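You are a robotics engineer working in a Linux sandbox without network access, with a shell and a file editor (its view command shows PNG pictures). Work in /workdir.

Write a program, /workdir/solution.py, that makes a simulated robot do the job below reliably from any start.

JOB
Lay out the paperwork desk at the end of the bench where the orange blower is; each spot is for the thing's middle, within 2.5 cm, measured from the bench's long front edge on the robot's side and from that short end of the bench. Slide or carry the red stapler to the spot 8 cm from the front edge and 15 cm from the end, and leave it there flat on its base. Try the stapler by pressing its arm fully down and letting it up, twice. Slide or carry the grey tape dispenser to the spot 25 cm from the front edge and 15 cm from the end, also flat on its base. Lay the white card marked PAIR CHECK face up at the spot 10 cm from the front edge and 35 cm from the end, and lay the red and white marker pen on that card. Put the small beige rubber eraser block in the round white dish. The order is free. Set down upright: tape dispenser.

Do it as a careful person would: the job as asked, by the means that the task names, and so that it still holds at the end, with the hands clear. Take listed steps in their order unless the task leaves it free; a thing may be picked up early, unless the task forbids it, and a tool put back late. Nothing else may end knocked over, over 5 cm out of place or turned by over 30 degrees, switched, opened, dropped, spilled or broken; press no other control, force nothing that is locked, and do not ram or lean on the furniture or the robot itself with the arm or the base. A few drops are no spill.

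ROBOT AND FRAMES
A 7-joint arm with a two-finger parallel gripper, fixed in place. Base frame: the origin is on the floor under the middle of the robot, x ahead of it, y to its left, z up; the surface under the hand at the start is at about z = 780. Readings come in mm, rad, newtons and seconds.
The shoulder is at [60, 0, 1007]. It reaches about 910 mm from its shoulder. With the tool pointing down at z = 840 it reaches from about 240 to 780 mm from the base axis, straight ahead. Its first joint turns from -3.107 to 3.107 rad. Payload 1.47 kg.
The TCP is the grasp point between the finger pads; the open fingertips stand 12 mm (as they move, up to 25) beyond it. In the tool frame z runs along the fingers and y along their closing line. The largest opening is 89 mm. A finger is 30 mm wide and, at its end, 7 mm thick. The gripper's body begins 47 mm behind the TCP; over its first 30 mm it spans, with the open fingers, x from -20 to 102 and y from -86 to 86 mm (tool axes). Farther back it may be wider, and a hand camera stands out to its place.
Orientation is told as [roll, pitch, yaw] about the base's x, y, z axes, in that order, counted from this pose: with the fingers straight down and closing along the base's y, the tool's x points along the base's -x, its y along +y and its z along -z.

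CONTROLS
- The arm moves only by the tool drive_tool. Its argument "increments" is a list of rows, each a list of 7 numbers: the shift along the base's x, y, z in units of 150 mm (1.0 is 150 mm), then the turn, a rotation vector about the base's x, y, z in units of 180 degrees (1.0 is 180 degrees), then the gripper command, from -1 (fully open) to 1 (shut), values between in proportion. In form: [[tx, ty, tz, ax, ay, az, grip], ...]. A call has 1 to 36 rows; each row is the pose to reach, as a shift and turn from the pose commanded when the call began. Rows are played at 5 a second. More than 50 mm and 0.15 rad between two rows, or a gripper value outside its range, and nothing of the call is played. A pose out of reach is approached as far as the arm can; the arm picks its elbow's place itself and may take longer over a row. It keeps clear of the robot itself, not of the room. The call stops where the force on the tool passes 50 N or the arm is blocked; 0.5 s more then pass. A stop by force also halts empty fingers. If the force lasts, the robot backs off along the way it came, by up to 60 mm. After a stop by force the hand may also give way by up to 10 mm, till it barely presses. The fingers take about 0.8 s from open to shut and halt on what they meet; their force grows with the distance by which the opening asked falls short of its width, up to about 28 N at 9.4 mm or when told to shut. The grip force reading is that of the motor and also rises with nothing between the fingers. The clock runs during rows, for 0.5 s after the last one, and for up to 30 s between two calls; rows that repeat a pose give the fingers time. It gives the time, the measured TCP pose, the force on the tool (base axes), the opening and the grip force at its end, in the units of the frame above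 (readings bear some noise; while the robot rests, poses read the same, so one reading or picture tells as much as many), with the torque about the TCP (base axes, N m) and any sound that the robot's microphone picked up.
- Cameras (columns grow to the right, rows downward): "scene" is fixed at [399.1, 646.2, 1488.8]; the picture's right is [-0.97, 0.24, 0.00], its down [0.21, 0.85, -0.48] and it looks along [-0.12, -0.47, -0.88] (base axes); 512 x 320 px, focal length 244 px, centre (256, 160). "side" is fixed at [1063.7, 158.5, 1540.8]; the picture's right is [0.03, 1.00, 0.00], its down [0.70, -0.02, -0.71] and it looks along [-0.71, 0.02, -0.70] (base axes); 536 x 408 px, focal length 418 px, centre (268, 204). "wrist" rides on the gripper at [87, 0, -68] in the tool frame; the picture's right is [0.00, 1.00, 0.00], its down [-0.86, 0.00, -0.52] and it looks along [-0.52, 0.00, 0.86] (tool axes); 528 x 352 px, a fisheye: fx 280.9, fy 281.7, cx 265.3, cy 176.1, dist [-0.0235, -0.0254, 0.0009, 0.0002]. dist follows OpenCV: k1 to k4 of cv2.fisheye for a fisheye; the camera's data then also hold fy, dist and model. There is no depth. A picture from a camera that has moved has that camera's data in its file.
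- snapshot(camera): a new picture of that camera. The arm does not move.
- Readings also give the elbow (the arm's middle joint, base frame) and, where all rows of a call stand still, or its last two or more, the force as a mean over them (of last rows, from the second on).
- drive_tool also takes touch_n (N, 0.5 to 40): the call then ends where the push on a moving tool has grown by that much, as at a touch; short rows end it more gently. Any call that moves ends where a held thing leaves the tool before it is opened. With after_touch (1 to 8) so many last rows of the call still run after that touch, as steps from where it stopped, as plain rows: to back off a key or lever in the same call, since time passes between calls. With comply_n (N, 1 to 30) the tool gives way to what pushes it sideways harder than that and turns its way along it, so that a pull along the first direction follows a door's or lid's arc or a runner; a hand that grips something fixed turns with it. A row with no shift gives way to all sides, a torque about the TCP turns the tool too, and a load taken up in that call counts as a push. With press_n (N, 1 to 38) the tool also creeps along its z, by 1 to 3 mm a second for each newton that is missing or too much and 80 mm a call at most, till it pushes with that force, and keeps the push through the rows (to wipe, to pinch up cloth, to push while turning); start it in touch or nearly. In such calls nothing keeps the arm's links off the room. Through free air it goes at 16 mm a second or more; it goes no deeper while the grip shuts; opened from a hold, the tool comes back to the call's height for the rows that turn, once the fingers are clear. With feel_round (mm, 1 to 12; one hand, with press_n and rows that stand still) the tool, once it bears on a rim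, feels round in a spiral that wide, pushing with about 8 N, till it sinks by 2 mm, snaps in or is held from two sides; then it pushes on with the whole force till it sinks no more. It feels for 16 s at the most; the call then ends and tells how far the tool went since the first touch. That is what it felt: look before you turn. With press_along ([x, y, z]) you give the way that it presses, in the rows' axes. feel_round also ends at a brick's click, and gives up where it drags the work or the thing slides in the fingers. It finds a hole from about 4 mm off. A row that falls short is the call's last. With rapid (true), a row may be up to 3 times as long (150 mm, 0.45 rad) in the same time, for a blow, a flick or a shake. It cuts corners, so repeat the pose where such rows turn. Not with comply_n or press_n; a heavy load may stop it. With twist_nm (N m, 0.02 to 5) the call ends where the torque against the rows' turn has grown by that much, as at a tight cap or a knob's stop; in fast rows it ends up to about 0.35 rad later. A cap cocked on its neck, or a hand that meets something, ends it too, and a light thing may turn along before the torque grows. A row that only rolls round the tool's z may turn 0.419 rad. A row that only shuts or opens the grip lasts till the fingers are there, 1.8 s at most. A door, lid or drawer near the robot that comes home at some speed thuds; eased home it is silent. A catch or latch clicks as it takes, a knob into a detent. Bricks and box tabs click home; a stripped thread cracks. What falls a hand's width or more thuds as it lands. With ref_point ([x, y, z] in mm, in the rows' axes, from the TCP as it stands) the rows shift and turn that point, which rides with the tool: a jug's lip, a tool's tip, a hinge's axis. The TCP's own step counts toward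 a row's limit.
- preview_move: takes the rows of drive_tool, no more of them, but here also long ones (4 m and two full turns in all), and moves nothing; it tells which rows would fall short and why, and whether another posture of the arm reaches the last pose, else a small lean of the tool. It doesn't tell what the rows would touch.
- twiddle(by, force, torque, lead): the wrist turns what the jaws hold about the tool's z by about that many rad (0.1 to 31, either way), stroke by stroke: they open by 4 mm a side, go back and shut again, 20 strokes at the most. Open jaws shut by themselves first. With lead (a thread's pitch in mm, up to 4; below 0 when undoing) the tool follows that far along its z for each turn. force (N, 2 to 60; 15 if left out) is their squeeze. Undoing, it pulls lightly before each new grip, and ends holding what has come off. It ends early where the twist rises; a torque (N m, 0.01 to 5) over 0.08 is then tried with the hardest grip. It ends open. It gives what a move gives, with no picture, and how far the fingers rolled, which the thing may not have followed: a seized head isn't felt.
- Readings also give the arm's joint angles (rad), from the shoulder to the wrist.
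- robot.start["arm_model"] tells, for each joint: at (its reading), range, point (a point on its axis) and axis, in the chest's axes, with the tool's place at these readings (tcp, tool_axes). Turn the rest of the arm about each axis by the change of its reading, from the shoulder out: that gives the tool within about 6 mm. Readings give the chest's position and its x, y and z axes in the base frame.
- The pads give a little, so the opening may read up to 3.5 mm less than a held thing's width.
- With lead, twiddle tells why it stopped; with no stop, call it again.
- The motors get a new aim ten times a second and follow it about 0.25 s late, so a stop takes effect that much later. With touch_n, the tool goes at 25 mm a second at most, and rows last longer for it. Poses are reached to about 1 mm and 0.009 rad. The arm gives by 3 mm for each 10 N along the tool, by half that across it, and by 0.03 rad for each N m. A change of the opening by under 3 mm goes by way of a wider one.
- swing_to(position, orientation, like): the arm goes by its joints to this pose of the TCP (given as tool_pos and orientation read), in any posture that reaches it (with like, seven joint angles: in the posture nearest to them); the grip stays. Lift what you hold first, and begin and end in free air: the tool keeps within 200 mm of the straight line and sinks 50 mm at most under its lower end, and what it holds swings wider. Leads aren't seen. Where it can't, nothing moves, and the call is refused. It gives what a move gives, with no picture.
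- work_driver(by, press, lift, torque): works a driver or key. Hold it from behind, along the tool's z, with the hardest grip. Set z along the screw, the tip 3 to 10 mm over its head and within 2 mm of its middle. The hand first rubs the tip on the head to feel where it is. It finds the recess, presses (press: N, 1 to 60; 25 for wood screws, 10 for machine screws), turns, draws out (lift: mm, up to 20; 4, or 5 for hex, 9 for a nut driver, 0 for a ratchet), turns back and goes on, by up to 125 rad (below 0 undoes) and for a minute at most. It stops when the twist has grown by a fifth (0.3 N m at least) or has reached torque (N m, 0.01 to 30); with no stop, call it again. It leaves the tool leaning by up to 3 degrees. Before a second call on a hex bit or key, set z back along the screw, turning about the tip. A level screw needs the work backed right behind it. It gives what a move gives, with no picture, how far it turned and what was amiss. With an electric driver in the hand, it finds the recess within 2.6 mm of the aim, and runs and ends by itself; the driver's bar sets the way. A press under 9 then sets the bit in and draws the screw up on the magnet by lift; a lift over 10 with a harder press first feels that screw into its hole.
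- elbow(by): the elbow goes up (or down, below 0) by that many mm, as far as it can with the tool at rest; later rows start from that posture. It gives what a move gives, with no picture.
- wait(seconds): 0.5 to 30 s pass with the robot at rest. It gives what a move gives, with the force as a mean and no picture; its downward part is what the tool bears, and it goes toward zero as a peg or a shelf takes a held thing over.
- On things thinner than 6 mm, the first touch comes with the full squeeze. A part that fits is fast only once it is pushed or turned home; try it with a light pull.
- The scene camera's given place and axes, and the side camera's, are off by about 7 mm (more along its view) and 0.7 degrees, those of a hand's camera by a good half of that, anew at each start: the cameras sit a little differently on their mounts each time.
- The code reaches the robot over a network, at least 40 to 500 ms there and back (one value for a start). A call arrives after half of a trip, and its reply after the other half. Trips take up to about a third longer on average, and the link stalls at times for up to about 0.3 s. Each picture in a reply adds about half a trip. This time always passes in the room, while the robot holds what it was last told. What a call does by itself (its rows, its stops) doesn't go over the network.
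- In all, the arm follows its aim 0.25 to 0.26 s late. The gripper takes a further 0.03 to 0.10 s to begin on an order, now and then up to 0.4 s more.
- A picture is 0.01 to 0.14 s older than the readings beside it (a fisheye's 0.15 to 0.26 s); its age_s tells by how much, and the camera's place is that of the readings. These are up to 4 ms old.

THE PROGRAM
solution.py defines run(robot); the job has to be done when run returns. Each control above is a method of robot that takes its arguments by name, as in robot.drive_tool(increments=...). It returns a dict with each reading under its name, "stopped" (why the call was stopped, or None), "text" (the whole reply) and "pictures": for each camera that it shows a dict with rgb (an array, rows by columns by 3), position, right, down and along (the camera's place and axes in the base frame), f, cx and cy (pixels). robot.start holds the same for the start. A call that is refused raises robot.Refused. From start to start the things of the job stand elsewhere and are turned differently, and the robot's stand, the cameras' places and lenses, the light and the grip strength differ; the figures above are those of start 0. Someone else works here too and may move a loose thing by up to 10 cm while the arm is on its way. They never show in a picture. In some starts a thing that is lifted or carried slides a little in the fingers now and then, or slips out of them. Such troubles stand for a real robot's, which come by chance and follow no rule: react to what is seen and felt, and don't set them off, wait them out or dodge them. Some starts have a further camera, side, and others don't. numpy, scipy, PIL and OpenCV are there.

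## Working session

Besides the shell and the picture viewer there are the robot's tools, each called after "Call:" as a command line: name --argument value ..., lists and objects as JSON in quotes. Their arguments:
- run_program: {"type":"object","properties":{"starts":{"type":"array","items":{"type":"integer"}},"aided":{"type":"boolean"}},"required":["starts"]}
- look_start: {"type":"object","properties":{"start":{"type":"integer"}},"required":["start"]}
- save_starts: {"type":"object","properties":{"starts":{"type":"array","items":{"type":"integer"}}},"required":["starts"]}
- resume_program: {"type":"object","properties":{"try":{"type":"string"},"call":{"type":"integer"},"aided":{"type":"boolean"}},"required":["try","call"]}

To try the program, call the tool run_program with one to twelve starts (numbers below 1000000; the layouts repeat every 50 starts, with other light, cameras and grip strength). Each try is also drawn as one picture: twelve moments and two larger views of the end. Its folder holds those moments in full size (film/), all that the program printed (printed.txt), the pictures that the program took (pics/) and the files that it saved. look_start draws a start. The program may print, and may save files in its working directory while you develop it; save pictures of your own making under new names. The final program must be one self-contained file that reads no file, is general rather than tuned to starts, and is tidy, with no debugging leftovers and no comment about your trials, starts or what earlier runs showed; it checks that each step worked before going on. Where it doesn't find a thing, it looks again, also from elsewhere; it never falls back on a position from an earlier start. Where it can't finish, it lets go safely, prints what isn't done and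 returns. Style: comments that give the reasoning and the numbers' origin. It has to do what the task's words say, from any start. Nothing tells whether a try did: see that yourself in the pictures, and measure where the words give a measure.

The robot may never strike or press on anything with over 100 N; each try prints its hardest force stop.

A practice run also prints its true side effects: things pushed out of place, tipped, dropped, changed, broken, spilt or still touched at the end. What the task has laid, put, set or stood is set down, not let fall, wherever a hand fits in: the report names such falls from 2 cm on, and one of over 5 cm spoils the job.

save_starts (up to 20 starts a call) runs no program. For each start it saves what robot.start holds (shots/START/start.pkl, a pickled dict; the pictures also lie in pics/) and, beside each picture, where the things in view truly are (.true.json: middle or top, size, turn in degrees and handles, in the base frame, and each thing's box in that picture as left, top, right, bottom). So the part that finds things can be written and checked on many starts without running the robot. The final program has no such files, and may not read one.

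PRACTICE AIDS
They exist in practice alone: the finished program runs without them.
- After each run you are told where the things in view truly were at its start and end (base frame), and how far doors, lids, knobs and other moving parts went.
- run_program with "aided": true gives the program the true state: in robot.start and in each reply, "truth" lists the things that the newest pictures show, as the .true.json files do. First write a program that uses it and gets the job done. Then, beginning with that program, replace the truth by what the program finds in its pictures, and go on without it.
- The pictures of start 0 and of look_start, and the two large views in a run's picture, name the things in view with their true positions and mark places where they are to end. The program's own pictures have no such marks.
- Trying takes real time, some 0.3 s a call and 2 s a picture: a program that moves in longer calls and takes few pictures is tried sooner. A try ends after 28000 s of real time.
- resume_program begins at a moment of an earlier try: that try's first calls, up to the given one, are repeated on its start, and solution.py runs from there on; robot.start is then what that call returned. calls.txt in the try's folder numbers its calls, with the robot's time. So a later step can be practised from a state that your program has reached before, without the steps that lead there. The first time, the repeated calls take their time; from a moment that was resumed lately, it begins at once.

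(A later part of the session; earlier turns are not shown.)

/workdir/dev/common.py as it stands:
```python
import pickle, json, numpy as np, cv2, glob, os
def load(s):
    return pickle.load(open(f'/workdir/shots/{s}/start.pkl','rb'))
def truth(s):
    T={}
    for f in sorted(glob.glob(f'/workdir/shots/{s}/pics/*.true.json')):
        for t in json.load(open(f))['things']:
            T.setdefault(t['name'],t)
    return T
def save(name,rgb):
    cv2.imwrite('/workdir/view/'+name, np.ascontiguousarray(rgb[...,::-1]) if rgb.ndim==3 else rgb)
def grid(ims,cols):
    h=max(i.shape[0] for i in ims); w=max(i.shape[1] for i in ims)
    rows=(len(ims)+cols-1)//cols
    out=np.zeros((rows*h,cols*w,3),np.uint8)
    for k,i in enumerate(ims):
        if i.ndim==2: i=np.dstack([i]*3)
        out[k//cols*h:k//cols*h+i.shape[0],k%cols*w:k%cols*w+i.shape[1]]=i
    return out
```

Call:
run_program --starts '[0]' --aided true

```text
start 0: the program ran to its end; ended at 60 s after 43 calls; force stops 0; side effects: none; picture: runs/003_start0/film.png
truly, at the start (base frame, mm): stapler middle [645.0, -48.0, 796.0], turned -45.0 degrees; bench end top [325.0, 340.0, 780.0], turned -45.0 degrees; stapler arm middle [646.0, -49.0, 821.0], turned to -0.0 degrees (shut 0.0, open 9.0); tape dispenser middle [682.0, 26.0, 816.0], turned -45.0 degrees; check card middle [523.0, 156.0, 781.0], turned -45.0 degrees; marker pen middle [473.0, 291.0, 789.0], turned 115.0 degrees; crepe eraser middle [343.0, 439.0, 788.0], turned 1.0 degrees; dip dish top [287.0, 549.0, 788.0], turned -40.0 degrees; dipping dish middle [287.0, 549.0, 803.0], turned -40.0 degrees; parcel scale tare button middle [554.0, 314.0, 799.0], slid to -0.0 (shut 0.0, open 2.0); short end of the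 ankle strap middle [629.0, 235.0, 866.0]; blower switch middle [480.0, 566.0, 836.0], turned to -12.0 degrees (shut -12.0, open 12.0); heat dial middle [426.0, 617.0, 840.0], turned to -45.0 degrees (shut -45.0, open 45.0); parcel scale middle [576.0, 414.0, 789.0], turned -45.0 degrees
truly, at the end (base frame, mm): stapler middle [645.0, -48.0, 796.0], turned -45.0 degrees; bench end top [325.0, 340.0, 780.0], turned -45.0 degrees; stapler arm middle [646.0, -49.0, 821.0], turned to -0.0 degrees (shut 0.0, open 9.0); tape dispenser middle [682.0, 26.0, 816.0], turned -45.0 degrees; check card middle [523.0, 156.0, 781.0], turned -45.0 degrees; marker pen middle [473.0, 291.0, 789.0], turned 115.0 degrees; crepe eraser middle [343.0, 439.0, 788.0], turned 1.0 degrees; dip dish top [287.0, 549.0, 788.0], turned -40.0 degrees; parcel scale tare button middle [554.0, 314.0, 799.0], slid to -0.0 (shut 0.0, open 2.0); short end of the ankle strap middle [629.0, 235.0, 866.0]; ankle strap middle [678.0, 238.0, 843.0]; short end of the ankle strap middle [693.0, 173.0, 866.0]; parcel scale middle [576.0, 414.0, 789.0], turned -45.0 degrees; left party shoe middle [705.0, 302.0, 834.0], turned -41.0 degrees; silver left shoe ankle chain middle [698.0, 248.0, 827.0], turned to 0.0 degrees (shut -70.0, open 70.0); silver right shoe ankle chain middle [721.0, 224.0, 827.0], turned to 0.0 degrees (shut -70.0, open 70.0)
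truly, parts that move: stapler arm turns from 0 (shut) to 9 (open) degrees: -0 at the start, -0 to -0 on the way, -0 at the end; parcel scale tare button slides from 0 (shut) to 2 (open) mm: -0 at the start, -0 to -0 on the way, -0 at the end; blower switch turns from -12 (shut) to 12 (open) degrees: -12 at the start, -12 to -12 on the way, -12 at the end; heat dial turns from -45 (shut) to 45 (open) degrees: -45 at the start, -45 to -45 on the way, -45 at the end; blower head turns from -30 (shut) to 25 (open) degrees: -0 at the start, -0 to -0 on the way, -0 at the end; silver left shoe ankle chain turns from -70 (shut) to 70 (open) degrees: 0 at the start, 0 to 0 on the way, 0 at the end; silver right shoe ankle chain turns from -70 (shut) to 70 (open) degrees: 0 at the start, 0 to 0 on the way, 0 at the end
.784]
force: [0.3, -0.6, 0.7]
torque: [0.0, -0.01, 0.0]
gripper_width: 88.6
grip_force: 0.1
joint angles: [-0.569, 0.763, 0.934, 1.344, -0.609, 1.333, -1.988]
elbow: [270.5, -85.9, 1199.2]
joints allow a turn about the tool's z of: [5.411, -1.222]
chest position: [-0.2, -0.0, 1006.9]
chest axes: [[1.0, 0.0, 0.0], [0.0, 1.0, 0.0], [0.0, 0.0, 1.0]] [] 

clock: 50.5
tool_pos: [681.7, 26.0, 999.8]
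orientation: [-0.002, 0.002, -2.354]
force: [0.0, -0.4, -0.3]
torque: [-0.01, 0.01, 0.01]
gripper_width: 88.6
grip_force: 0.0
joint angles: [-0.396, 0.63, 0.688, 1.199, -0.386, 1.44, -0.545]
elbow: [259.1, -47.4, 1220.8]
joints allow a turn about the tool's z of: [3.84, -2.618]
chest position: [-0.2, -0.0, 1006.9]
chest axes: [[1.0, 0.0, 0.0], [0.0, 1.0, 0.0], [0.0, 0.0, 1.0]] [] 

clock: 53.0
tool_pos: [387.8, 177.1, 950.2]
orientation: [0.0, 0.002, -2.354]
force: [0.2, -0.4, -0.3]
torque: [0.03, -0.01, -0.01]
gripper_width: 88.6
grip_force: 0.1
joint angles: [-0.412, -0.464, 0.82, 2.391, 0.375, 1.107, -0.607]
elbow: [-17.5, 72.5, 1282.5]
joints allow a turn about the tool's z of: [2.443, -2.618]
chest position: [-0.3, -0.0, 1006.9]
chest axes: [[1.0, 0.0001, 0.0], [-0.0001, 1.0, 0.0], [0.0, 0.0, 1.0]] [] 

clock: 54.9
tool_pos: [389.4, 177.9, 899.7]
orientation: [-0.002, -0.009, 3.135]
force: [0.5, 0.3, 0.4]
torque: [-0.01, 0.05, 0.02]
gripper_width: 88.6
grip_force: 0.1
joint angles: [-0.628, -0.469, 1.066, 2.457, 0.499, 0.993, 0.103]
elbow: [-2.1, 105.5, 1278.3]
joints allow a turn about the tool's z of: [2.269, -3.491]
chest position: [-0.2, -0.0, 1006.9]
chest axes: [[1.0, 0.0, 0.0], [0.0, 1.0, 0.0], [0.0, 0.0, 1.0]] [] 

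clock: 56.9
tool_pos: [388.5, 176.9, 899.5]
orientation: [0.002, 0.003, -3.138]
force: [-0.1, -0.4, -0.8]
torque: [-0.01, 0.01, 0.0]
gripper_width: 44.2
grip_force: 0.0
joint angles: [-0.613, -0.482, 1.058, 2.47, 0.503, 0.981, 0.093]
elbow: [-5.3, 99.7, 1276.6]
joints allow a turn about the tool's z of: [2.094, -3.491]
chest position: [-0.2, -0.0, 1006.9]
chest axes: [[1.0, 0.0, 0.0], [0.0, 1.0, 0.0], [0.0, 0.0, 1.0]] [] 

clock: 58.9
tool_pos: [388.5, 177.2, 900.6]
orientation: [0.002, 0.003, -3.138]
force: [-0.2, 0.0, -0.5]
torque: [0.02, 0.0, -0.04]
gripper_width: 0.2
grip_force: 22.3
joint angles: [-0.613, -0.483, 1.054, 2.468, 0.503, 0.986, 0.093]
elbow: [-8.2, 103.2, 1277.2]
joints allow a turn about the tool's z of: [2.094, -3.491]
chest position: [-0.2, -0.0, 1006.9]
chest axes: [[1.0, 0.0, 0.0], [0.0, 1.0, 0.0], [0.0, 0.0, 1.0]] []
```

```bash
cd /workdir; ls runs/003_start0 runs/003_start0/pics | head -70; head -40 runs/003_start0/printed.txt | cut -c1-900; cat runs/003_start0/calls.txt | head -20; ls
```

```text
runs/003_start0:
calls.txt
film
film.png
log.pkl
pics
printed.txt
solution.py

runs/003_start0/pics:
000_scene.json
000_scene.png
000_side.json
000_side.png
000_wrist.json
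000_wrist.png
003_wrist.json
003_wrist.png
005_wrist.json
005_wrist.png
008_wrist.json
008_wrist.png
010_wrist.json
010_wrist.png
013_wrist.json
013_wrist.png
015_wrist.json
015_wrist.png
017_wrist.json
017_wrist.png
020_wrist.json
020_wrist.png
022_wrist.json
022_wrist.png
028_wrist.json
028_wrist.png
030_wrist.json
030_wrist.png
037_wrist.json
037_wrist.png
039_wrist.json
039_wrist.png
044_side.json
044_side.png
045_scene.json
045_scene.png
047_side.json
047_side.png
048_wrist.json
048_wrist.png
050_side.json
050_side.png
051_wrist.json
051_wrist.png
{'stopped': None, 'text': 'would fall short: row 1 (row 1: the arm is stretched; short by 79.0 mm and 0.087 rad; no clear posture reaches the last pose from here; it does with the tool turned by [0.0, -0.524, 0.0] rad about the base axes)', 'would fall short': 'row 1 (row 1: the arm is stretched; short by 79.0 mm and 0.087 rad; no clear posture reaches the last pose from here; it does with the tool turned by [0.0, -0.524, 0.0] rad about the base axes)', 'truth': [{'name': 'stapler', 'centre': [645.0, -48.0, 796.0], 'size': [150.0, 38.0, 32.0], 'yaw': -45.0, 'tilt': 0, 'foot_top_z': [780.0, 812.0]}, {'name': 'bench end', 'top': [325.0, 340.0, 780.0], 'size': [400.0, 310.0], 'yaw': -45.0}, {'name': 'stapler arm', 'centre': [646.0, -49.0, 821.0], 'handles': [[617.0, -20.0, 836.0]], 'moves': 'turns', 'axis': [-0.71, -0.71, 0.0], 'pivot': [687.0, -90.0, 804.0], 'now': -0.0, 'shut_open': [0.0,
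clock: 2.0
tool_pos: [283.1, 355.3, 1080.4]
orientation: [-0.004, 0.0, -0.787]
force: [0.1, 0.6, 1.0]
torque: [-0.03, -0.03, -0.04]
gripper_width: 88.6
grip_force: 0.1
joint angles: [0.862, -0.199, 0.131, 1.925, 0.028, 1.417, -1.368]
elbow: [51.0, 1.2, 1305.6]
joints allow a turn about the tool's z of: [4.538, -1.745]
chest position: [-0.2, 0.1, 1006.9]
chest axes: [[1.0, 0.0, 0.0], [0.0, 1.0, -0.0001], [0.0, 0.0001, 1.0]] [] 

{'stopped': None, 'text': 'taken', 'taken': ''}
clock: 3.8
tool_pos: [246.5, 388.6, 1079.7]
orientation: [0.006, 0.518, -0.782]
force: [0.2, 0.1, 0.2]
torque: [-0.01, 0.02, 0.01]
gripper_width: 88.6
grip_force: 0.1
joint angles: [0.873, -0.246, -0.012, 2.061, 0.532, 1.318, -1.632]
elbow: [45.9, -18.0, 1305.8]
joints allow a turn about the tool's z of: [4.712, -1.396]
chest position: [-0.2, -0.0, 1006.9]
chest axes: [[1.0, 0.0, 0.0], [0.0, 1.0, 0.0], [0.0, 0.0, 1.0]] [] 

clock: 5.9
tool_pos: [424.0, 212.4, 1079.0]
orientation: [0.003, 0.529, -0.785]
force: [-0.1, -0.2, -0.1]
torque: [0.0, 0.01, -0.01]
gripper_width: 88.6
grip_force: 0.0
joint angles: [0.623, -0.031, -0.354, 1.792, 0.447, 1.648, -2.112]
elbow: [101.2, 7.7, 1299.2]
joints allow a turn about the tool's z of: [5.061, -0.873]
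chest position: [-0.2, -0.0, 1006.9]
chest axes: [[1.0, 0.0, 0.0], [0.0, 1.0, 0.0], [0.0, 0.0, 1.0]] [] 
1 0.1 s preview_move
2 2.0 s drive_tool
3 2.2 s snapshot
4 3.8 s drive_tool
5 4.0 s snapshot
6 5.9 s drive_tool
7 6.1 s snapshot
8 8.1 s drive_tool
9 8.2 s snapshot
10 11.4 s drive_tool
11 11.6 s snapshot
12 13.6 s drive_tool
13 13.7 s snapshot
14 15.7 s drive_tool
15 15.9 s snapshot
16 19.1 s drive_tool
17 19.3 s snapshot
18 21.4 s drive_tool
19 21.6 s snapshot
20 24.6 s drive_tool
dev
pics
runs
shots
solution.py
start0
view
```

```bash
cd /workdir/dev; python3 -c "
from common import *
L=pickle.load(open('../runs/003_start0/log.pkl','rb'))
W=[o['pictures']['wrist']['rgb'] for o in L if 'wrist' in o['pictures']]
save('a.png',grid(W,3))
S=[o['pictures']['side']['rgb'] for o in L if 'side' in o['pictures']]
save('b.png',grid([cv2.resize(s[60:280,170:370],None,fx=3,fy=3,interpolation=cv2.INTER_CUBIC) for s in S],3))
"
```

```text
(no output)
```

View /workdir/view/a.png

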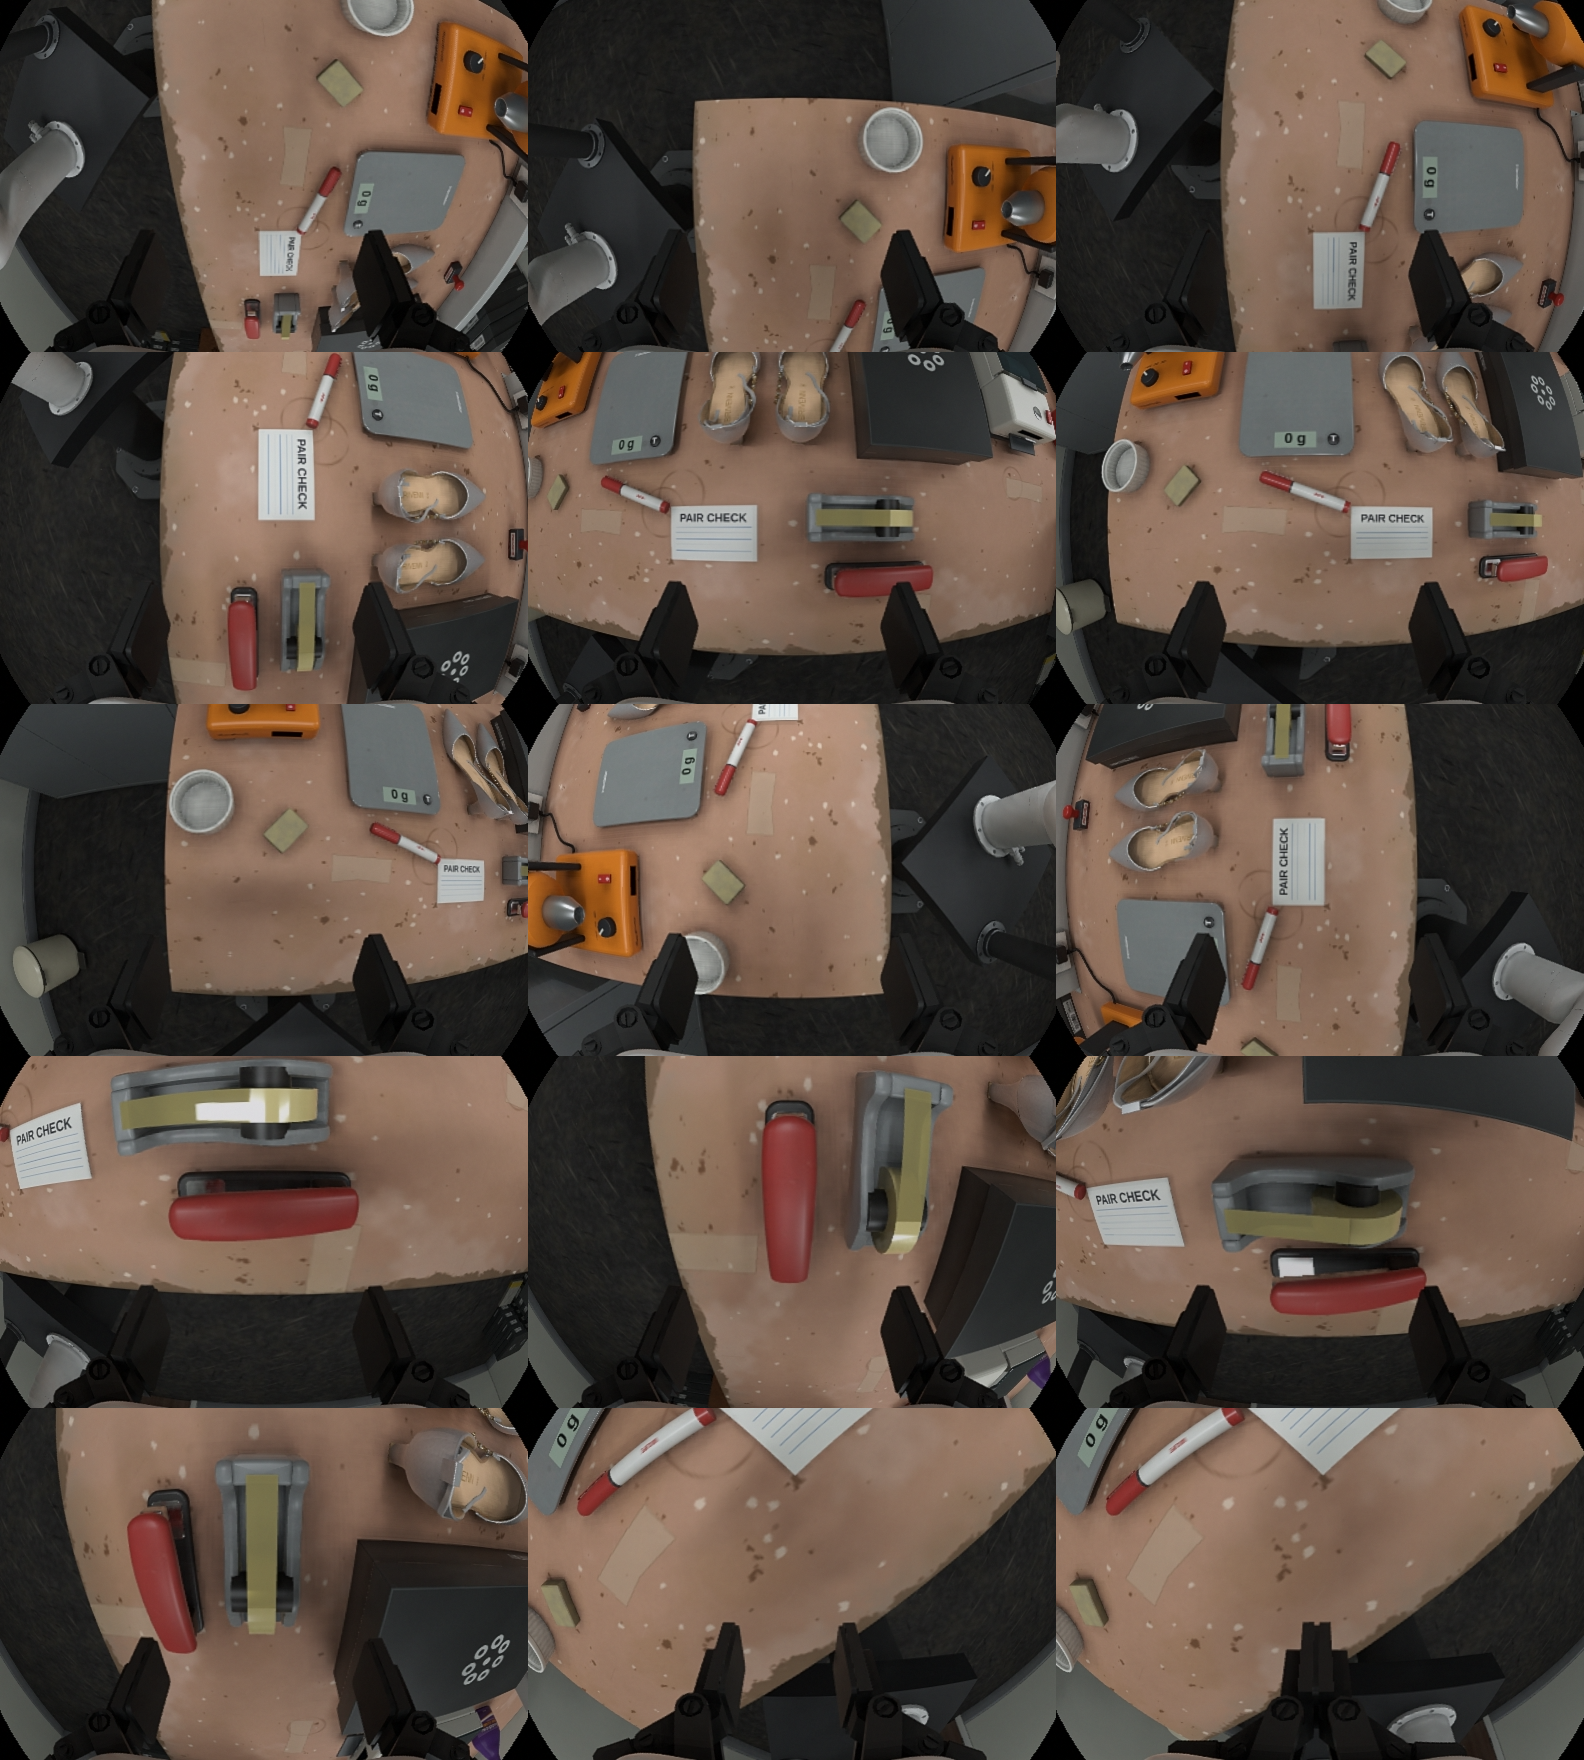

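View /workdir/view/b.png

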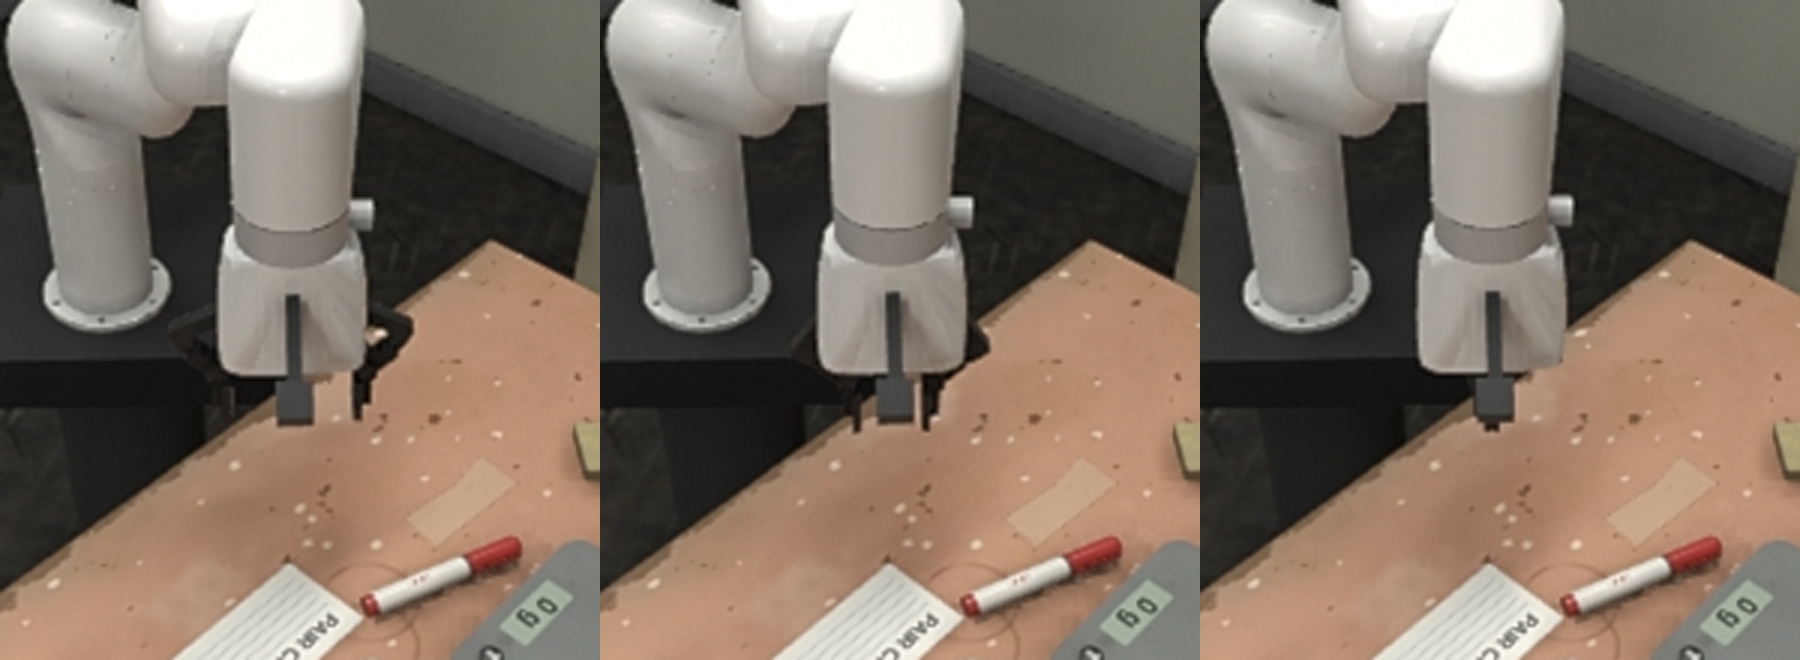

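```bash
cd /workdir; cat > dev/exlib.py <<'E'
import numpy as np, pickle
from scipy.spatial.transform import Rotation as Rot
R0=np.diag([-1.,1,-1])
def ori(yaw,tilt=0):
    return Rot.from_euler('z',yaw,degrees=True).as_matrix()@Rot.from_euler('y',tilt,degrees=True).as_matrix()@R0
def tip(w): return 12+np.sqrt(55**2-(w/2-9)**2)-42.04
def gc(w): return float(np.clip(1-2*w/88.7,-1,1))
class A:
    def __init__(s,r): s.r=r; s.st=r.start; s.g=-1; s.log=[]
    def pose(s): return np.array(s.st['tool_pos']), Rot.from_euler('xyz',s.st['orientation']).as_matrix()@R0
    def show(s,tag=''):
        o=s.st; print(tag,o['clock'],o['tool_pos'],o['orientation'],'F',o['force'],'T',o['torque'],'w',o['gripper_width'],o['grip_force'],o['stopped'],{k:v for k,v in o.items() if k not in ('clock','tool_pos','orientation','force','torque','gripper_width','grip_force','stopped','text','truth','pictures','joint angles','elbow','chest position','chest axes',"joints allow a turn about the tool's z of")})
    def move(s,p,R=None,g=None,step=45,tag='',hold=0,**k):
        if g is not None: s.g=g
        p0,Ra=s.pose(); d=np.array(p)-p0
        rv=Rot.from_matrix(R@Ra.T).as_rotvec() if R is not None else np.zeros(3)
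        n=int(min(36-hold,max(1,np.ceil(np.linalg.norm(d)/step),np.ceil(np.linalg.norm(rv)/0.14))))
        rows=[[*(d*i/n/150),*(rv*i/n/np.pi),s.g] for i in range(1,n+1)]
        rows+=[rows[-1]]*hold
        s.st=s.r.drive_tool(increments=rows,**k); s.show(tag); return s.st
    def by(s,d,**k): return s.move(s.pose()[0]+np.array(d),**k)
    def grip(s,g): 
        s.g=g; s.st=s.r.drive_tool(increments=[[0,0,0,0,0,0,g]]*2); s.show('grip')
    def wait(s,t=.5): s.st=s.r.wait(seconds=t); s.show('wait')
    def snap(s,c='wrist'):
        o=s.r.snapshot(camera=c); o['at']=s.st; s.log.append(o); return o
E
cat dev/exlib.py > solution.py; cat >> solution.py <<'E'
def run(robot):
    a=A(robot)
    T={t['name']:t for t in robot.start['truth']}
    b=np.array(T['bench end']['top'][:2]); U=np.array([1,-1])/2**.5; V=np.array([1,1])/2**.5
    C=b-240*U-170*V
    W=lambda u,v,z:np.array([*(C+u*U+v*V),z])
    P=lambda n,z:np.array([*T[n]['centre'][:2],z])
    a.move(W(200,150,1000),ori(-45))
    print('--- table touch')
    a.move(W(300,100,830),ori(-90),g=1); a.move(W(300,100,795),step=2,touch_n=3); a.wait()
    a.by([0,0,100])
    print('--- eraser')
    R=ori(-179)
    a.move(P('crepe eraser',900),R,g=gc(60)); a.snap(); a.move(P('crepe eraser',806.5),R,step=25); a.grip(1); a.snap()
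    a.move(P('crepe eraser',900),R); a.move(P('dipping dish',900),R); a.snap(); a.move(P('dipping dish',830),R);a.move(P('dipping dish',805),R,step=3,touch_n=3); a.snap()
    a.grip(gc(46)); a.move(P('dipping dish',930),R); a.snap()
    print('--- stapler')
    R=ori(-45)
    a.move(P('stapler',950),ori(-110),g=gc(56));a.move(P('stapler',900),R); a.move(P('stapler',809),R,step=25); a.grip(1); a.snap(); a.move(P('stapler',900),R); a.wait(); a.snap(); a.snap('side')
    a.move(W(150,80,900),R); a.move(W(150,80,820),R); a.move(W(150,80,800),R,step=3,touch_n=3); a.grip(gc(60)); a.move(W(150,80,900),R); a.snap()
    a.move(W(109,80,870),R,g=1,hold=3); a.move(W(109,80,850),R,step=2,touch_n=2)
    for i in range(14):
        o=a.by([0,0,-2.5],hold=2)
        if o['stopped'] or o['force'][2]>42: break
    a.snap('side'); a.snap()
    a.move(W(109,80,930),R,step=15)
    print('--- dispenser')
    a.move(P('tape dispenser',930),R,g=gc(76)); a.snap(); a.move(P('tape dispenser',812),R,step=25); a.grip(1); a.snap(); a.move(P('tape dispenser',900),R,step=20); a.wait(); a.snap(); a.snap('side')
    a.move(W(400,150,900),R,step=30);a.move(W(150,245,900),R,step=30); a.wait(); a.snap(); a.move(W(150,245,825),R); a.move(W(150,245,800),R,step=3,touch_n=6); a.wait(); a.grip(gc(76)); a.move(W(150,245,930),R); a.snap()
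    print('--- card')
    R=ori(-135)
    a.move(P('check card',900),R,g=gc(60)); a.snap(); a.move(P('check card',812),R); a.move(P('check card',795),R,step=2,touch_n=3); a.wait()
    a.by([*(-80*V),0],step=10,press_n=6); a.snap()
    a.by([*(-160*U),0],step=10,press_n=6); a.snap()
    a.by([0,0,100]); a.snap()
    print('--- pen')
    R=ori(-65)
    a.move(P('marker pen',900),R,g=gc(45)); a.move(P('marker pen',807),R,step=25); a.grip(1); a.snap(); a.move(P('marker pen',900),R); a.snap()
    R=ori(-45)
    a.move(W(350,100,900),R); a.move(W(350,100,820),R); a.move(W(350,100,800),R,step=2,touch_n=2); a.grip(gc(40)); a.move(W(350,100,930),R); a.snap()
    a.move(W(250,150,1050),ori(-135,30)); a.snap()
    pickle.dump(a.log,open('log.pkl','wb'))
E
```

```text
(no output)
```

Call:
run_program --starts '[0]' --aided true

```text
start 0: the program ran to its end; ended at 132 s after 96 calls; force stops 0; side effects: none; picture: runs/004_start0/film.png
truly, at the start (base frame, mm): stapler middle [645.0, -48.0, 796.0], turned -45.0 degrees; bench end top [325.0, 340.0, 780.0], turned -45.0 degrees; stapler arm middle [646.0, -49.0, 821.0], turned to -0.0 degrees (shut 0.0, open 9.0); tape dispenser middle [682.0, 26.0, 816.0], turned -45.0 degrees; check card middle [523.0, 156.0, 781.0], turned -45.0 degrees; marker pen middle [473.0, 291.0, 789.0], turned 115.0 degrees; crepe eraser middle [343.0, 439.0, 788.0], turned 1.0 degrees; dip dish top [287.0, 549.0, 788.0], turned -40.0 degrees; dipping dish middle [287.0, 549.0, 803.0], turned -40.0 degrees; parcel scale tare button middle [554.0, 314.0, 799.0], slid to -0.0 (shut 0.0, open 2.0); short end of the ankle strap middle [629.0, 235.0, 866.0]; blower switch middle [480.0, 566.0, 836.0], turned to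 -12.0 degrees (shut -12.0, open 12.0); heat dial middle [426.0, 617.0, 840.0], turned to -45.0 degrees (shut -45.0, open 45.0); parcel scale middle [576.0, 414.0, 789.0], turned -45.0 degrees
truly, at the end (base frame, mm): stapler middle [199.0, 341.0, 796.0], turned -45.0 degrees; bench end top [325.0, 340.0, 780.0], turned -45.0 degrees; stapler arm middle [200.0, 340.0, 821.0], turned to -0.0 degrees (shut 0.0, open 9.0); tape dispenser middle [316.0, 449.0, 841.0], turned -45.0 degrees; check card middle [398.0, 196.0, 781.0], turned -44.0 degrees; marker pen middle [354.0, 214.0, 791.0], turned 135.0 degrees; crepe eraser middle [287.0, 553.0, 796.0], turned 2.0 degrees; dip dish top [287.0, 553.0, 788.0], turned -39.0 degrees; parcel scale tare button middle [554.0, 314.0, 799.0], slid to -0.0 (shut 0.0, open 2.0); dipping dish middle [287.0, 553.0, 803.0], turned -39.0 degrees; blower switch middle [480.0, 566.0, 836.0], turned to -12.0 degrees (shut -12.0, open 12.0); short end of the ankle strap middle [629.0, 235.0, 866.0]; parcel scale middle [576.0, 414.0, 789.0], turned -45.0 degrees; heat dial middle [426.0, 617.0, 840.0], turned to -45.0 degrees (shut -45.0, open 45.0); blower head middle [514.0, 656.0, 945.0], turned to -0.0 degrees (shut -30.0, open 25.0); ankle strap middle [678.0, 238.0, 843.0]
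truly, parts that move: stapler arm turns from 0 (shut) to 9 (open) degrees: -0 at the start, -0 to 9 on the way, -0 at the end; parcel scale tare button slides from 0 (shut) to 2 (open) mm: -0 at the start, -0 to -0 on the way, -0 at the end; blower switch turns from -12 (shut) to 12 (open) degrees: -12 at the start, -12 to -12 on the way, -12 at the end; heat dial turns from -45 (shut) to 45 (open) degrees: -45 at the start, -45 to -45 on the way, -45 at the end; blower head turns from -30 (shut) to 25 (open) degrees: -0 at the start, -0 to -0 on the way, -0 at the end; silver left shoe ankle chain turns from -70 (shut) to 70 (open) degrees: 0 at the start, 0 to 0 on the way, 0 at the end; silver right shoe ankle chain turns from -70 (shut) to 70 (open) degrees: 0 at the start, 0 to 0 on the way, 0 at the end
8, 812.0] [0.003, -0.002, -2.356] F [1.2, -0.2, 0.4] T [-0.01, 0.02, -0.02] w 59.7 0.0 None {}
 103.2 [523.3, 155.6, 803.8] [-0.002, 0.005, -2.356] F [-0.9, 0.3, 0.7] T [-0.01, 0.01, 0.01] w 59.7 0.1 stopped in row 7: the force on the tool changed by as much as was asked; the commanded pose now lies on the row's line, as far along as the tool got {'stopped in row 7': "the force on the tool changed by as much as was asked; the commanded pose now lies on the row's line, as far along as the tool got"}
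wait 104.4 [523.4, 155.6, 803.8] [-0.002, 0.005, -2.356] F [-1.0, 0.3, 1.4] T [-0.01, -0.01, 0.0] w 59.7 0.1 None {'mean force': [0.07, -0.06, 0.14]}
 106.7 [469.0, 100.5, 803.4] [0.002, 0.01, -2.354] F [1.0, 2.3, 6.5] T [0.01, 0.03, -0.02] w 60.2 1.2 None {}
 110.8 [353.6, 212.4, 802.7] [0.007, 0.005, -2.356] F [1.7, -1.7, 6.5] T [-0.23, -0.17, 0.0] w 60.7 2.3 None {}
 112.4 [352.6, 214.0, 900.8] [-0.002, 0.002, -2.353] F [-0.5, -0.8, 0.0] T [0.03, -0.02, 0.01] w 59.7 0.1 None {}
--- pen
 115.2 [474.0, 290.1, 899.8] [-0.003, 0.0, -1.134] F [0.5, -0.2, -0.8] T [-0.03, 0.02, 0.0] w 44.8 0.1 None {}
 116.7 [472.4, 291.1, 808.1] [-0.003, 0.0, -1.136] F [-0.3, -0.1, -0.9] T [0.01, 0.01, -0.01] w 44.8 0.1 None {}
grip 118.2 [472.1, 290.6, 807.9] [-0.002, 0.0, -1.136] F [0.5, -0.4, 0.2] T [-0.02, 0.0, 0.0] w 16.1 28.0 None {'mean force': [-0.22, 0.19, -0.01]}
 119.7 [472.9, 290.2, 899.7] [0.005, 0.002, -1.136] F [-0.3, -0.1, -0.1] T [0.01, 0.01, -0.02] w 16.1 28.3 None {}
 121.7 [354.2, 212.9, 898.8] [-0.004, -0.005, -0.785] F [-0.1, -0.5, -0.5] T [0.0, -0.03, -0.01] w 16.1 28.2 None {}
 122.7 [353.7, 212.8, 821.1] [0.002, 0.0, -0.785] F [1.1, 0.7, -0.5] T [0.05, 0.0, 0.01] w 16.1 27.4 None {}
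 125.0 [353.2, 213.1, 809.9] [0.002, -0.002, -0.785] F [-0.2, -0.2, 0.8] T [-0.04, -0.04, 0.03] w 16.1 28.2 stopped in row 8: the force on the tool changed by as much as was asked; the commanded pose now lies on the row's line, as far along as the tool got {'stopped in row 8': "the force on the tool changed by as much as was asked; the commanded pose now lies on the row's line, as far along as the tool got"}
grip 126.5 [353.2, 213.1, 809.9] [0.002, -0.002, -0.785] F [-0.2, -0.1, 0.2] T [0.01, -0.04, 0.01] w 40.2 0.0 None {'mean force': [-0.25, 0.09, 0.07]}
 127.8 [352.4, 213.4, 928.8] [0.003, 0.004, -0.784] F [-0.4, -0.5, -1.3] T [0.01, 0.01, 0.01] w 40.2 0.0 None {}
 131.2 [317.8, 318.6, 1051.5] [-0.003, 0.521, -2.358] F [0.7, -0.1, -0.2] T [0.0, 0.02, 0.01] w 40.2 0.1 None {}
```

```bash
cd /workdir; cut -c1-170 runs/004_start0/printed.txt | head -64; cd dev; python3 -c "
from common import *
L=pickle.load(open('../runs/004_start0/log.pkl','rb'))
W=[o['pictures']['wrist']['rgb'] for o in L if 'wrist' in o['pictures']]
save('a.png',cv2.resize(grid(W,4),None,fx=.75,fy=.75,interpolation=cv2.INTER_AREA))
"
```

```text
 2.0 [282.8, 355.1, 1000.2] [0.002, 0.002, -0.785] F [0.1, 0.5, 1.0] T [-0.01, -0.03, -0.04] w 88.6 0.1 None {}
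--- table touch
 3.9 [317.8, 247.4, 829.8] [-0.001, -0.005, -1.571] F [0.0, 0.2, 0.3] T [0.05, -0.01, 0.01] w 0.0 22.8 None {}
 7.6 [317.7, 248.2, 804.3] [0.0, -0.005, -1.567] F [-0.3, -0.1, 0.5] T [-0.02, 0.0, 0.03] w 0.0 22.7 stopped in row 15: the force on the tool changed by as much as was as
wait 8.8 [317.7, 248.2, 804.3] [0.0, -0.005, -1.567] F [0.7, -0.1, -0.1] T [-0.01, 0.0, -0.02] w 0.0 22.4 None {'mean force': [-0.06, -0.03, 0.2]}
 10.1 [316.5, 247.4, 903.8] [0.002, -0.003, -1.567] F [0.2, 0.6, -0.6] T [-0.02, -0.01, 0.04] w 0.0 22.8 None {}
--- eraser
 13.2 [343.9, 439.5, 900.6] [0.0, -0.003, -3.128] F [-0.3, 0.0, 0.1] T [0.0, 0.0, 0.02] w 59.9 0.0 None {}
 14.9 [344.1, 438.8, 806.1] [-0.002, -0.002, -3.126] F [0.9, 0.7, -0.3] T [0.0, 0.0, 0.04] w 59.9 0.1 None {}
grip 16.4 [343.9, 438.6, 806.4] [-0.002, 0.0, -3.126] F [0.7, -0.4, 0.4] T [-0.03, -0.04, 0.02] w 40.0 27.2 None {'mean force': [0.03, 0.15, 0.16]}
 18.1 [342.6, 438.9, 899.3] [-0.002, -0.002, -3.126] F [0.1, 0.4, -0.3] T [-0.02, 0.03, 0.0] w 40.0 28.0 None {}
 19.6 [287.0, 548.8, 900.0] [-0.004, 0.007, -3.122] F [0.4, -0.1, -1.0] T [-0.01, -0.04, -0.01] w 40.0 27.8 None {}
 20.9 [287.6, 549.2, 830.3] [0.007, 0.004, -3.121] F [0.3, 0.1, 0.4] T [0.0, 0.02, 0.0] w 40.0 28.3 None {}
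 22.9 [287.0, 549.1, 817.0] [-0.002, -0.005, -3.122] F [-0.1, 0.0, 0.1] T [-0.05, -0.01, -0.03] w 40.0 28.0 stopped in row 7: the force on the tool changed by as much as 
grip 24.5 [287.0, 549.1, 816.9] [-0.002, -0.005, -3.122] F [0.3, -0.4, -0.8] T [-0.01, 0.01, 0.02] w 45.9 0.1 None {'mean force': [0.0, -0.21, -0.17]}
 25.8 [286.0, 548.6, 930.2] [0.0, 0.002, -3.125] F [-0.7, 0.3, -0.1] T [0.03, 0.02, -0.05] w 45.9 0.1 None {}
--- stapler
 29.9 [644.4, -47.2, 949.6] [-0.005, 0.002, -1.915] F [0.1, 0.2, 0.6] T [-0.07, 0.02, -0.03] w 56.0 0.1 None {}
 32.4 [646.3, -48.4, 900.7] [0.005, -0.005, -0.791] F [-0.5, 0.1, -0.1] T [0.02, 0.06, 0.0] w 56.0 0.0 None {}
 33.9 [645.4, -47.6, 808.6] [0.002, 0.0, -0.786] F [0.1, 0.0, 0.4] T [0.03, 0.04, -0.01] w 56.0 0.0 None {}
grip 35.4 [644.7, -47.7, 808.3] [0.002, 0.0, -0.786] F [0.3, -0.5, 0.8] T [0.08, 0.16, 0.0] w 37.0 27.4 None {'mean force': [0.03, -0.21, 0.2]}
 37.1 [644.9, -48.5, 900.0] [0.002, 0.002, -0.786] F [0.1, -0.3, -2.1] T [0.02, 0.02, 0.02] w 37.0 27.7 None {}
wait 38.3 [645.1, -48.4, 899.8] [0.0, 0.002, -0.786] F [0.8, 0.2, -2.3] T [0.02, 0.03, 0.0] w 37.0 27.5 None {'mean force': [-0.17, 0.06, -2.13]}
 43.1 [199.2, 340.4, 900.6] [0.0, 0.002, -0.786] F [0.2, -0.6, -1.8] T [0.02, 0.0, 0.0] w 37.0 27.2 None {}
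 44.2 [197.3, 341.0, 820.1] [0.002, 0.002, -0.784] F [-0.5, 0.3, -2.7] T [0.01, 0.02, 0.01] w 37.0 27.5 None {}
 46.1 [197.3, 338.9, 808.5] [0.0, 0.002, -0.785] F [-0.7, -0.3, -1.9] T [0.03, 0.0, -0.01] w 37.0 27.9 stopped in row 6: the force on the tool changed by as much as was a
grip 48.3 [196.1, 338.9, 808.3] [0.0, 0.002, -0.785] F [-0.4, 0.9, -0.3] T [0.02, 0.01, 0.02] w 59.6 0.2 None {'mean force': [-0.05, 0.05, -0.13]}
 49.6 [197.8, 340.3, 899.8] [-0.004, -0.002, -0.785] F [-0.1, -0.5, -0.2] T [-0.02, -0.01, -0.01] w 59.6 0.0 None {}
 51.6 [168.4, 369.5, 870.8] [0.002, -0.003, -0.789] F [-0.2, 0.0, -0.5] T [0.03, -0.03, -0.02] w 0.0 22.5 None {'mean force': [0.09, 0.26, -0.51]}
 53.7 [169.1, 369.0, 861.7] [0.002, -0.005, -0.789] F [0.8, -0.5, 2.0] T [-0.02, 0.0, -0.03] w 0.0 22.5 stopped in row 7: the force on the tool changed by as much as was 
 55.0 [168.7, 369.5, 859.5] [0.002, -0.003, -0.789] F [0.1, -1.2, 2.6] T [0.0, -0.02, -0.01] w 0.0 22.9 None {'mean force': [-1.06, 0.33, 2.9]}
 56.3 [169.3, 369.8, 857.8] [0.003, -0.003, -0.789] F [-0.8, 0.9, 3.5] T [-0.01, -0.01, 0.02] w 0.0 23.1 None {'mean force': [-0.66, 0.82, 2.68]}
 57.6 [168.8, 370.0, 855.4] [0.005, -0.002, -0.789] F [-0.3, 1.4, 3.2] T [0.0, -0.01, 0.0] w 0.0 23.1 None {'mean force': [-0.9, 1.48, 3.74]}
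 58.9 [168.8, 370.4, 853.4] [0.003, -0.002, -0.789] F [-1.9, 1.0, 4.8] T [-0.01, -0.01, -0.01] w 0.0 22.2 None {'mean force': [-2.0, 1.48, 4.31]}
 60.2 [168.6, 370.7, 851.7] [0.003, -0.003, -0.787] F [-2.5, 1.8, 5.6] T [-0.02, 0.0, -0.04] w 0.0 23.0 None {'mean force': [-2.59, 1.32, 5.39]}
 61.5 [168.3, 370.9, 849.6] [0.003, -0.003, -0.787] F [-3.2, 0.0, 6.8] T [-0.07, 0.05, 0.01] w 0.0 22.7 None {'mean force': [-2.82, 0.16, 7.45], 'heard': 'thud'}
 62.8 [168.3, 370.9, 849.5] [0.005, -0.005, -0.789] F [-3.1, -0.5, 10.6] T [-0.11, -0.02, 0.01] w 0.0 22.3 None {'mean force': [-2.71, -0.68, 10.97]}
 64.0 [168.4, 371.1, 849.4] [0.005, -0.009, -0.789] F [-3.2, -3.3, 18.4] T [-0.3, -0.12, -0.02] w 0.0 21.5 None {'mean force': [-3.43, -3.29, 18.84]}
 65.3 [168.5, 371.4, 849.3] [0.005, -0.012, -0.791] F [-4.3, -5.2, 23.5] T [-0.41, -0.13, -0.07] w 0.0 21.7 None {'mean force': [-4.37, -4.99, 23.59]}
 66.6 [168.6, 371.7, 849.1] [0.005, -0.014, -0.791] F [-4.6, -7.5, 28.6] T [-0.47, -0.13, -0.14] w 0.0 21.6 None {'mean force': [-5.33, -7.28, 28.78]}
 67.9 [168.8, 372.0, 849.0] [0.005, -0.014, -0.787] F [-5.5, -7.5, 35.5] T [-0.6, -0.21, -0.19] w 0.0 21.5 None {'mean force': [-6.53, -8.3, 35.58]}
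 69.2 [169.1, 372.6, 849.0] [0.005, -0.016, -0.787] F [-5.8, -9.3, 39.2] T [-0.64, -0.2, -0.21] w 0.0 22.6 None {'mean force': [-6.56, -10.11, 39.84]}
 70.5 [169.2, 373.0, 848.9] [0.009, -0.021, -0.787] F [-6.5, -11.4, 45.5] T [-0.79, -0.32, -0.22] w 0.0 22.1 None {'mean force': [-6.86, -10.85, 44.33]}
 72.9 [168.4, 365.0, 909.6] [-0.005, 0.021, -0.785] F [0.5, -0.8, 0.3] T [-0.02, -0.02, 0.01] w 0.0 22.3 None {}
--- dispenser
 76.4 [682.6, 25.6, 929.4] [-0.005, 0.002, -0.782] F [1.2, 0.4, -0.5] T [-0.01, 0.03, -0.01] w 75.6 0.0 None {}
 78.4 [681.7, 26.0, 812.8] [-0.004, -0.005, -0.784] F [-0.9, -1.0, 0.6] T [0.0, 0.01, 0.0] w 75.6 0.1 None {}
grip 79.9 [681.7, 26.4, 813.0] [0.0, -0.005, -0.789] F [0.1, 1.9, -0.7] T [0.23, 0.29, -0.03] w 57.9 28.2 None {'mean force': [0.1, 1.11, 0.29]}
 81.9 [681.2, 26.0, 898.9] [-0.002, -0.002, -0.782] F [-0.5, -0.5, -7.0] T [0.01, 0.01, 0.02] w 57.9 28.1 None {}
wait 83.0 [682.1, 25.7, 899.6] [0.0, 0.0, -0.782] F [0.1, -0.7, -6.1] T [0.0, -0.01, -0.02] w 57.9 28.0 None {'mean force': [0.06, 0.15, -6.01]}
 86.5 [423.1, 213.3, 900.0] [-0.002, 0.004, -0.782] F [-0.5, 0.5, -5.5] T [0.01, -0.01, -0.01] w 57.9 28.2 None {}
 89.0 [314.8, 457.3, 900.4] [0.003, -0.002, -0.789] F [0.4, 0.9, -6.6] T [-0.01, 0.01, -0.03] w 57.9 27.9 None {}
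wait 90.2 [314.8, 456.8, 900.5] [0.003, 0.0, -0.787] F [0.3, 0.4, -5.6] T [-0.01, 0.01, -0.01] w 57.9 27.8 None {'mean force': [-0.22, -0.15, -6.25]}
 91.5 [317.6, 459.1, 838.3] [0.022, 0.0, -0.791] F [0.5, -1.0, 13.5] T [0.01, -0.09, 0.03] w 57.9 27.8 None {}
 92.7 [316.7, 457.9, 838.2] [0.01, 0.002, -0.792] F [0.5, -1.3, -5.1] T [0.02, 0.02, 0.01] w 57.9 27.7 stopped in row 2: the force on the tool changed by as much as was a
wait 93.9 [316.2, 457.1, 838.1] [0.002, -0.003, -0.793] F [0.2, -0.2, -5.6] T [0.0, 0.02, 0.0] w 57.9 28.5 None {'mean force': [0.03, 0.17, -5.76]}
grip 95.2 [316.2, 457.1, 838.2] [0.002, -0.003, -0.793] F [-0.7, 0.8, 0.1] T [0.0, 0.01, -0.02] w 76.8 0.0 None {'mean force': [0.0, -0.08, -1.31]}
 96.5 [314.0, 456.0, 930.0] [-0.004, 0.002, -0.782] F [0.9, -0.3, -0.9] T [-0.01, 0.02, 0.02] w 76.8 0.1 None {}
--- card
 99.8 [523.3, 156.3, 899.7] [0.002, -0.002, -2.358] F [-0.5, -0.2, -0.3] T [0.0, -0.01, 0.04] w 59.7 0.1 None {}
 101.2 [522.9, 156.8, 812.0] [0.003, -0.002, -2.356] F [1.2, -0.2, 0.4] T [-0.01, 0.02, -0.02] w 59.7 0.0 None {}
 103.2 [523.3, 155.6, 803.8] [-0.002, 0.005, -2.356] F [-0.9, 0.3, 0.7] T [-0.01, 0.01, 0.01] w 59.7 0.1 stopped in row 7: the force on the tool changed by as much as was
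wait 104.4 [523.4, 155.6, 803.8] [-0.002, 0.005, -2.356] F [-1.0, 0.3, 1.4] T [-0.01, -0.01, 0.0] w 59.7 0.1 None {'mean force': [0.07, -0.06, 0.14]}
 106.7 [469.0, 100.5, 803.4] [0.002, 0.01, -2.354] F [1.0, 2.3, 6.5] T [0.01, 0.03, -0.02] w 60.2 1.2 None {}
```

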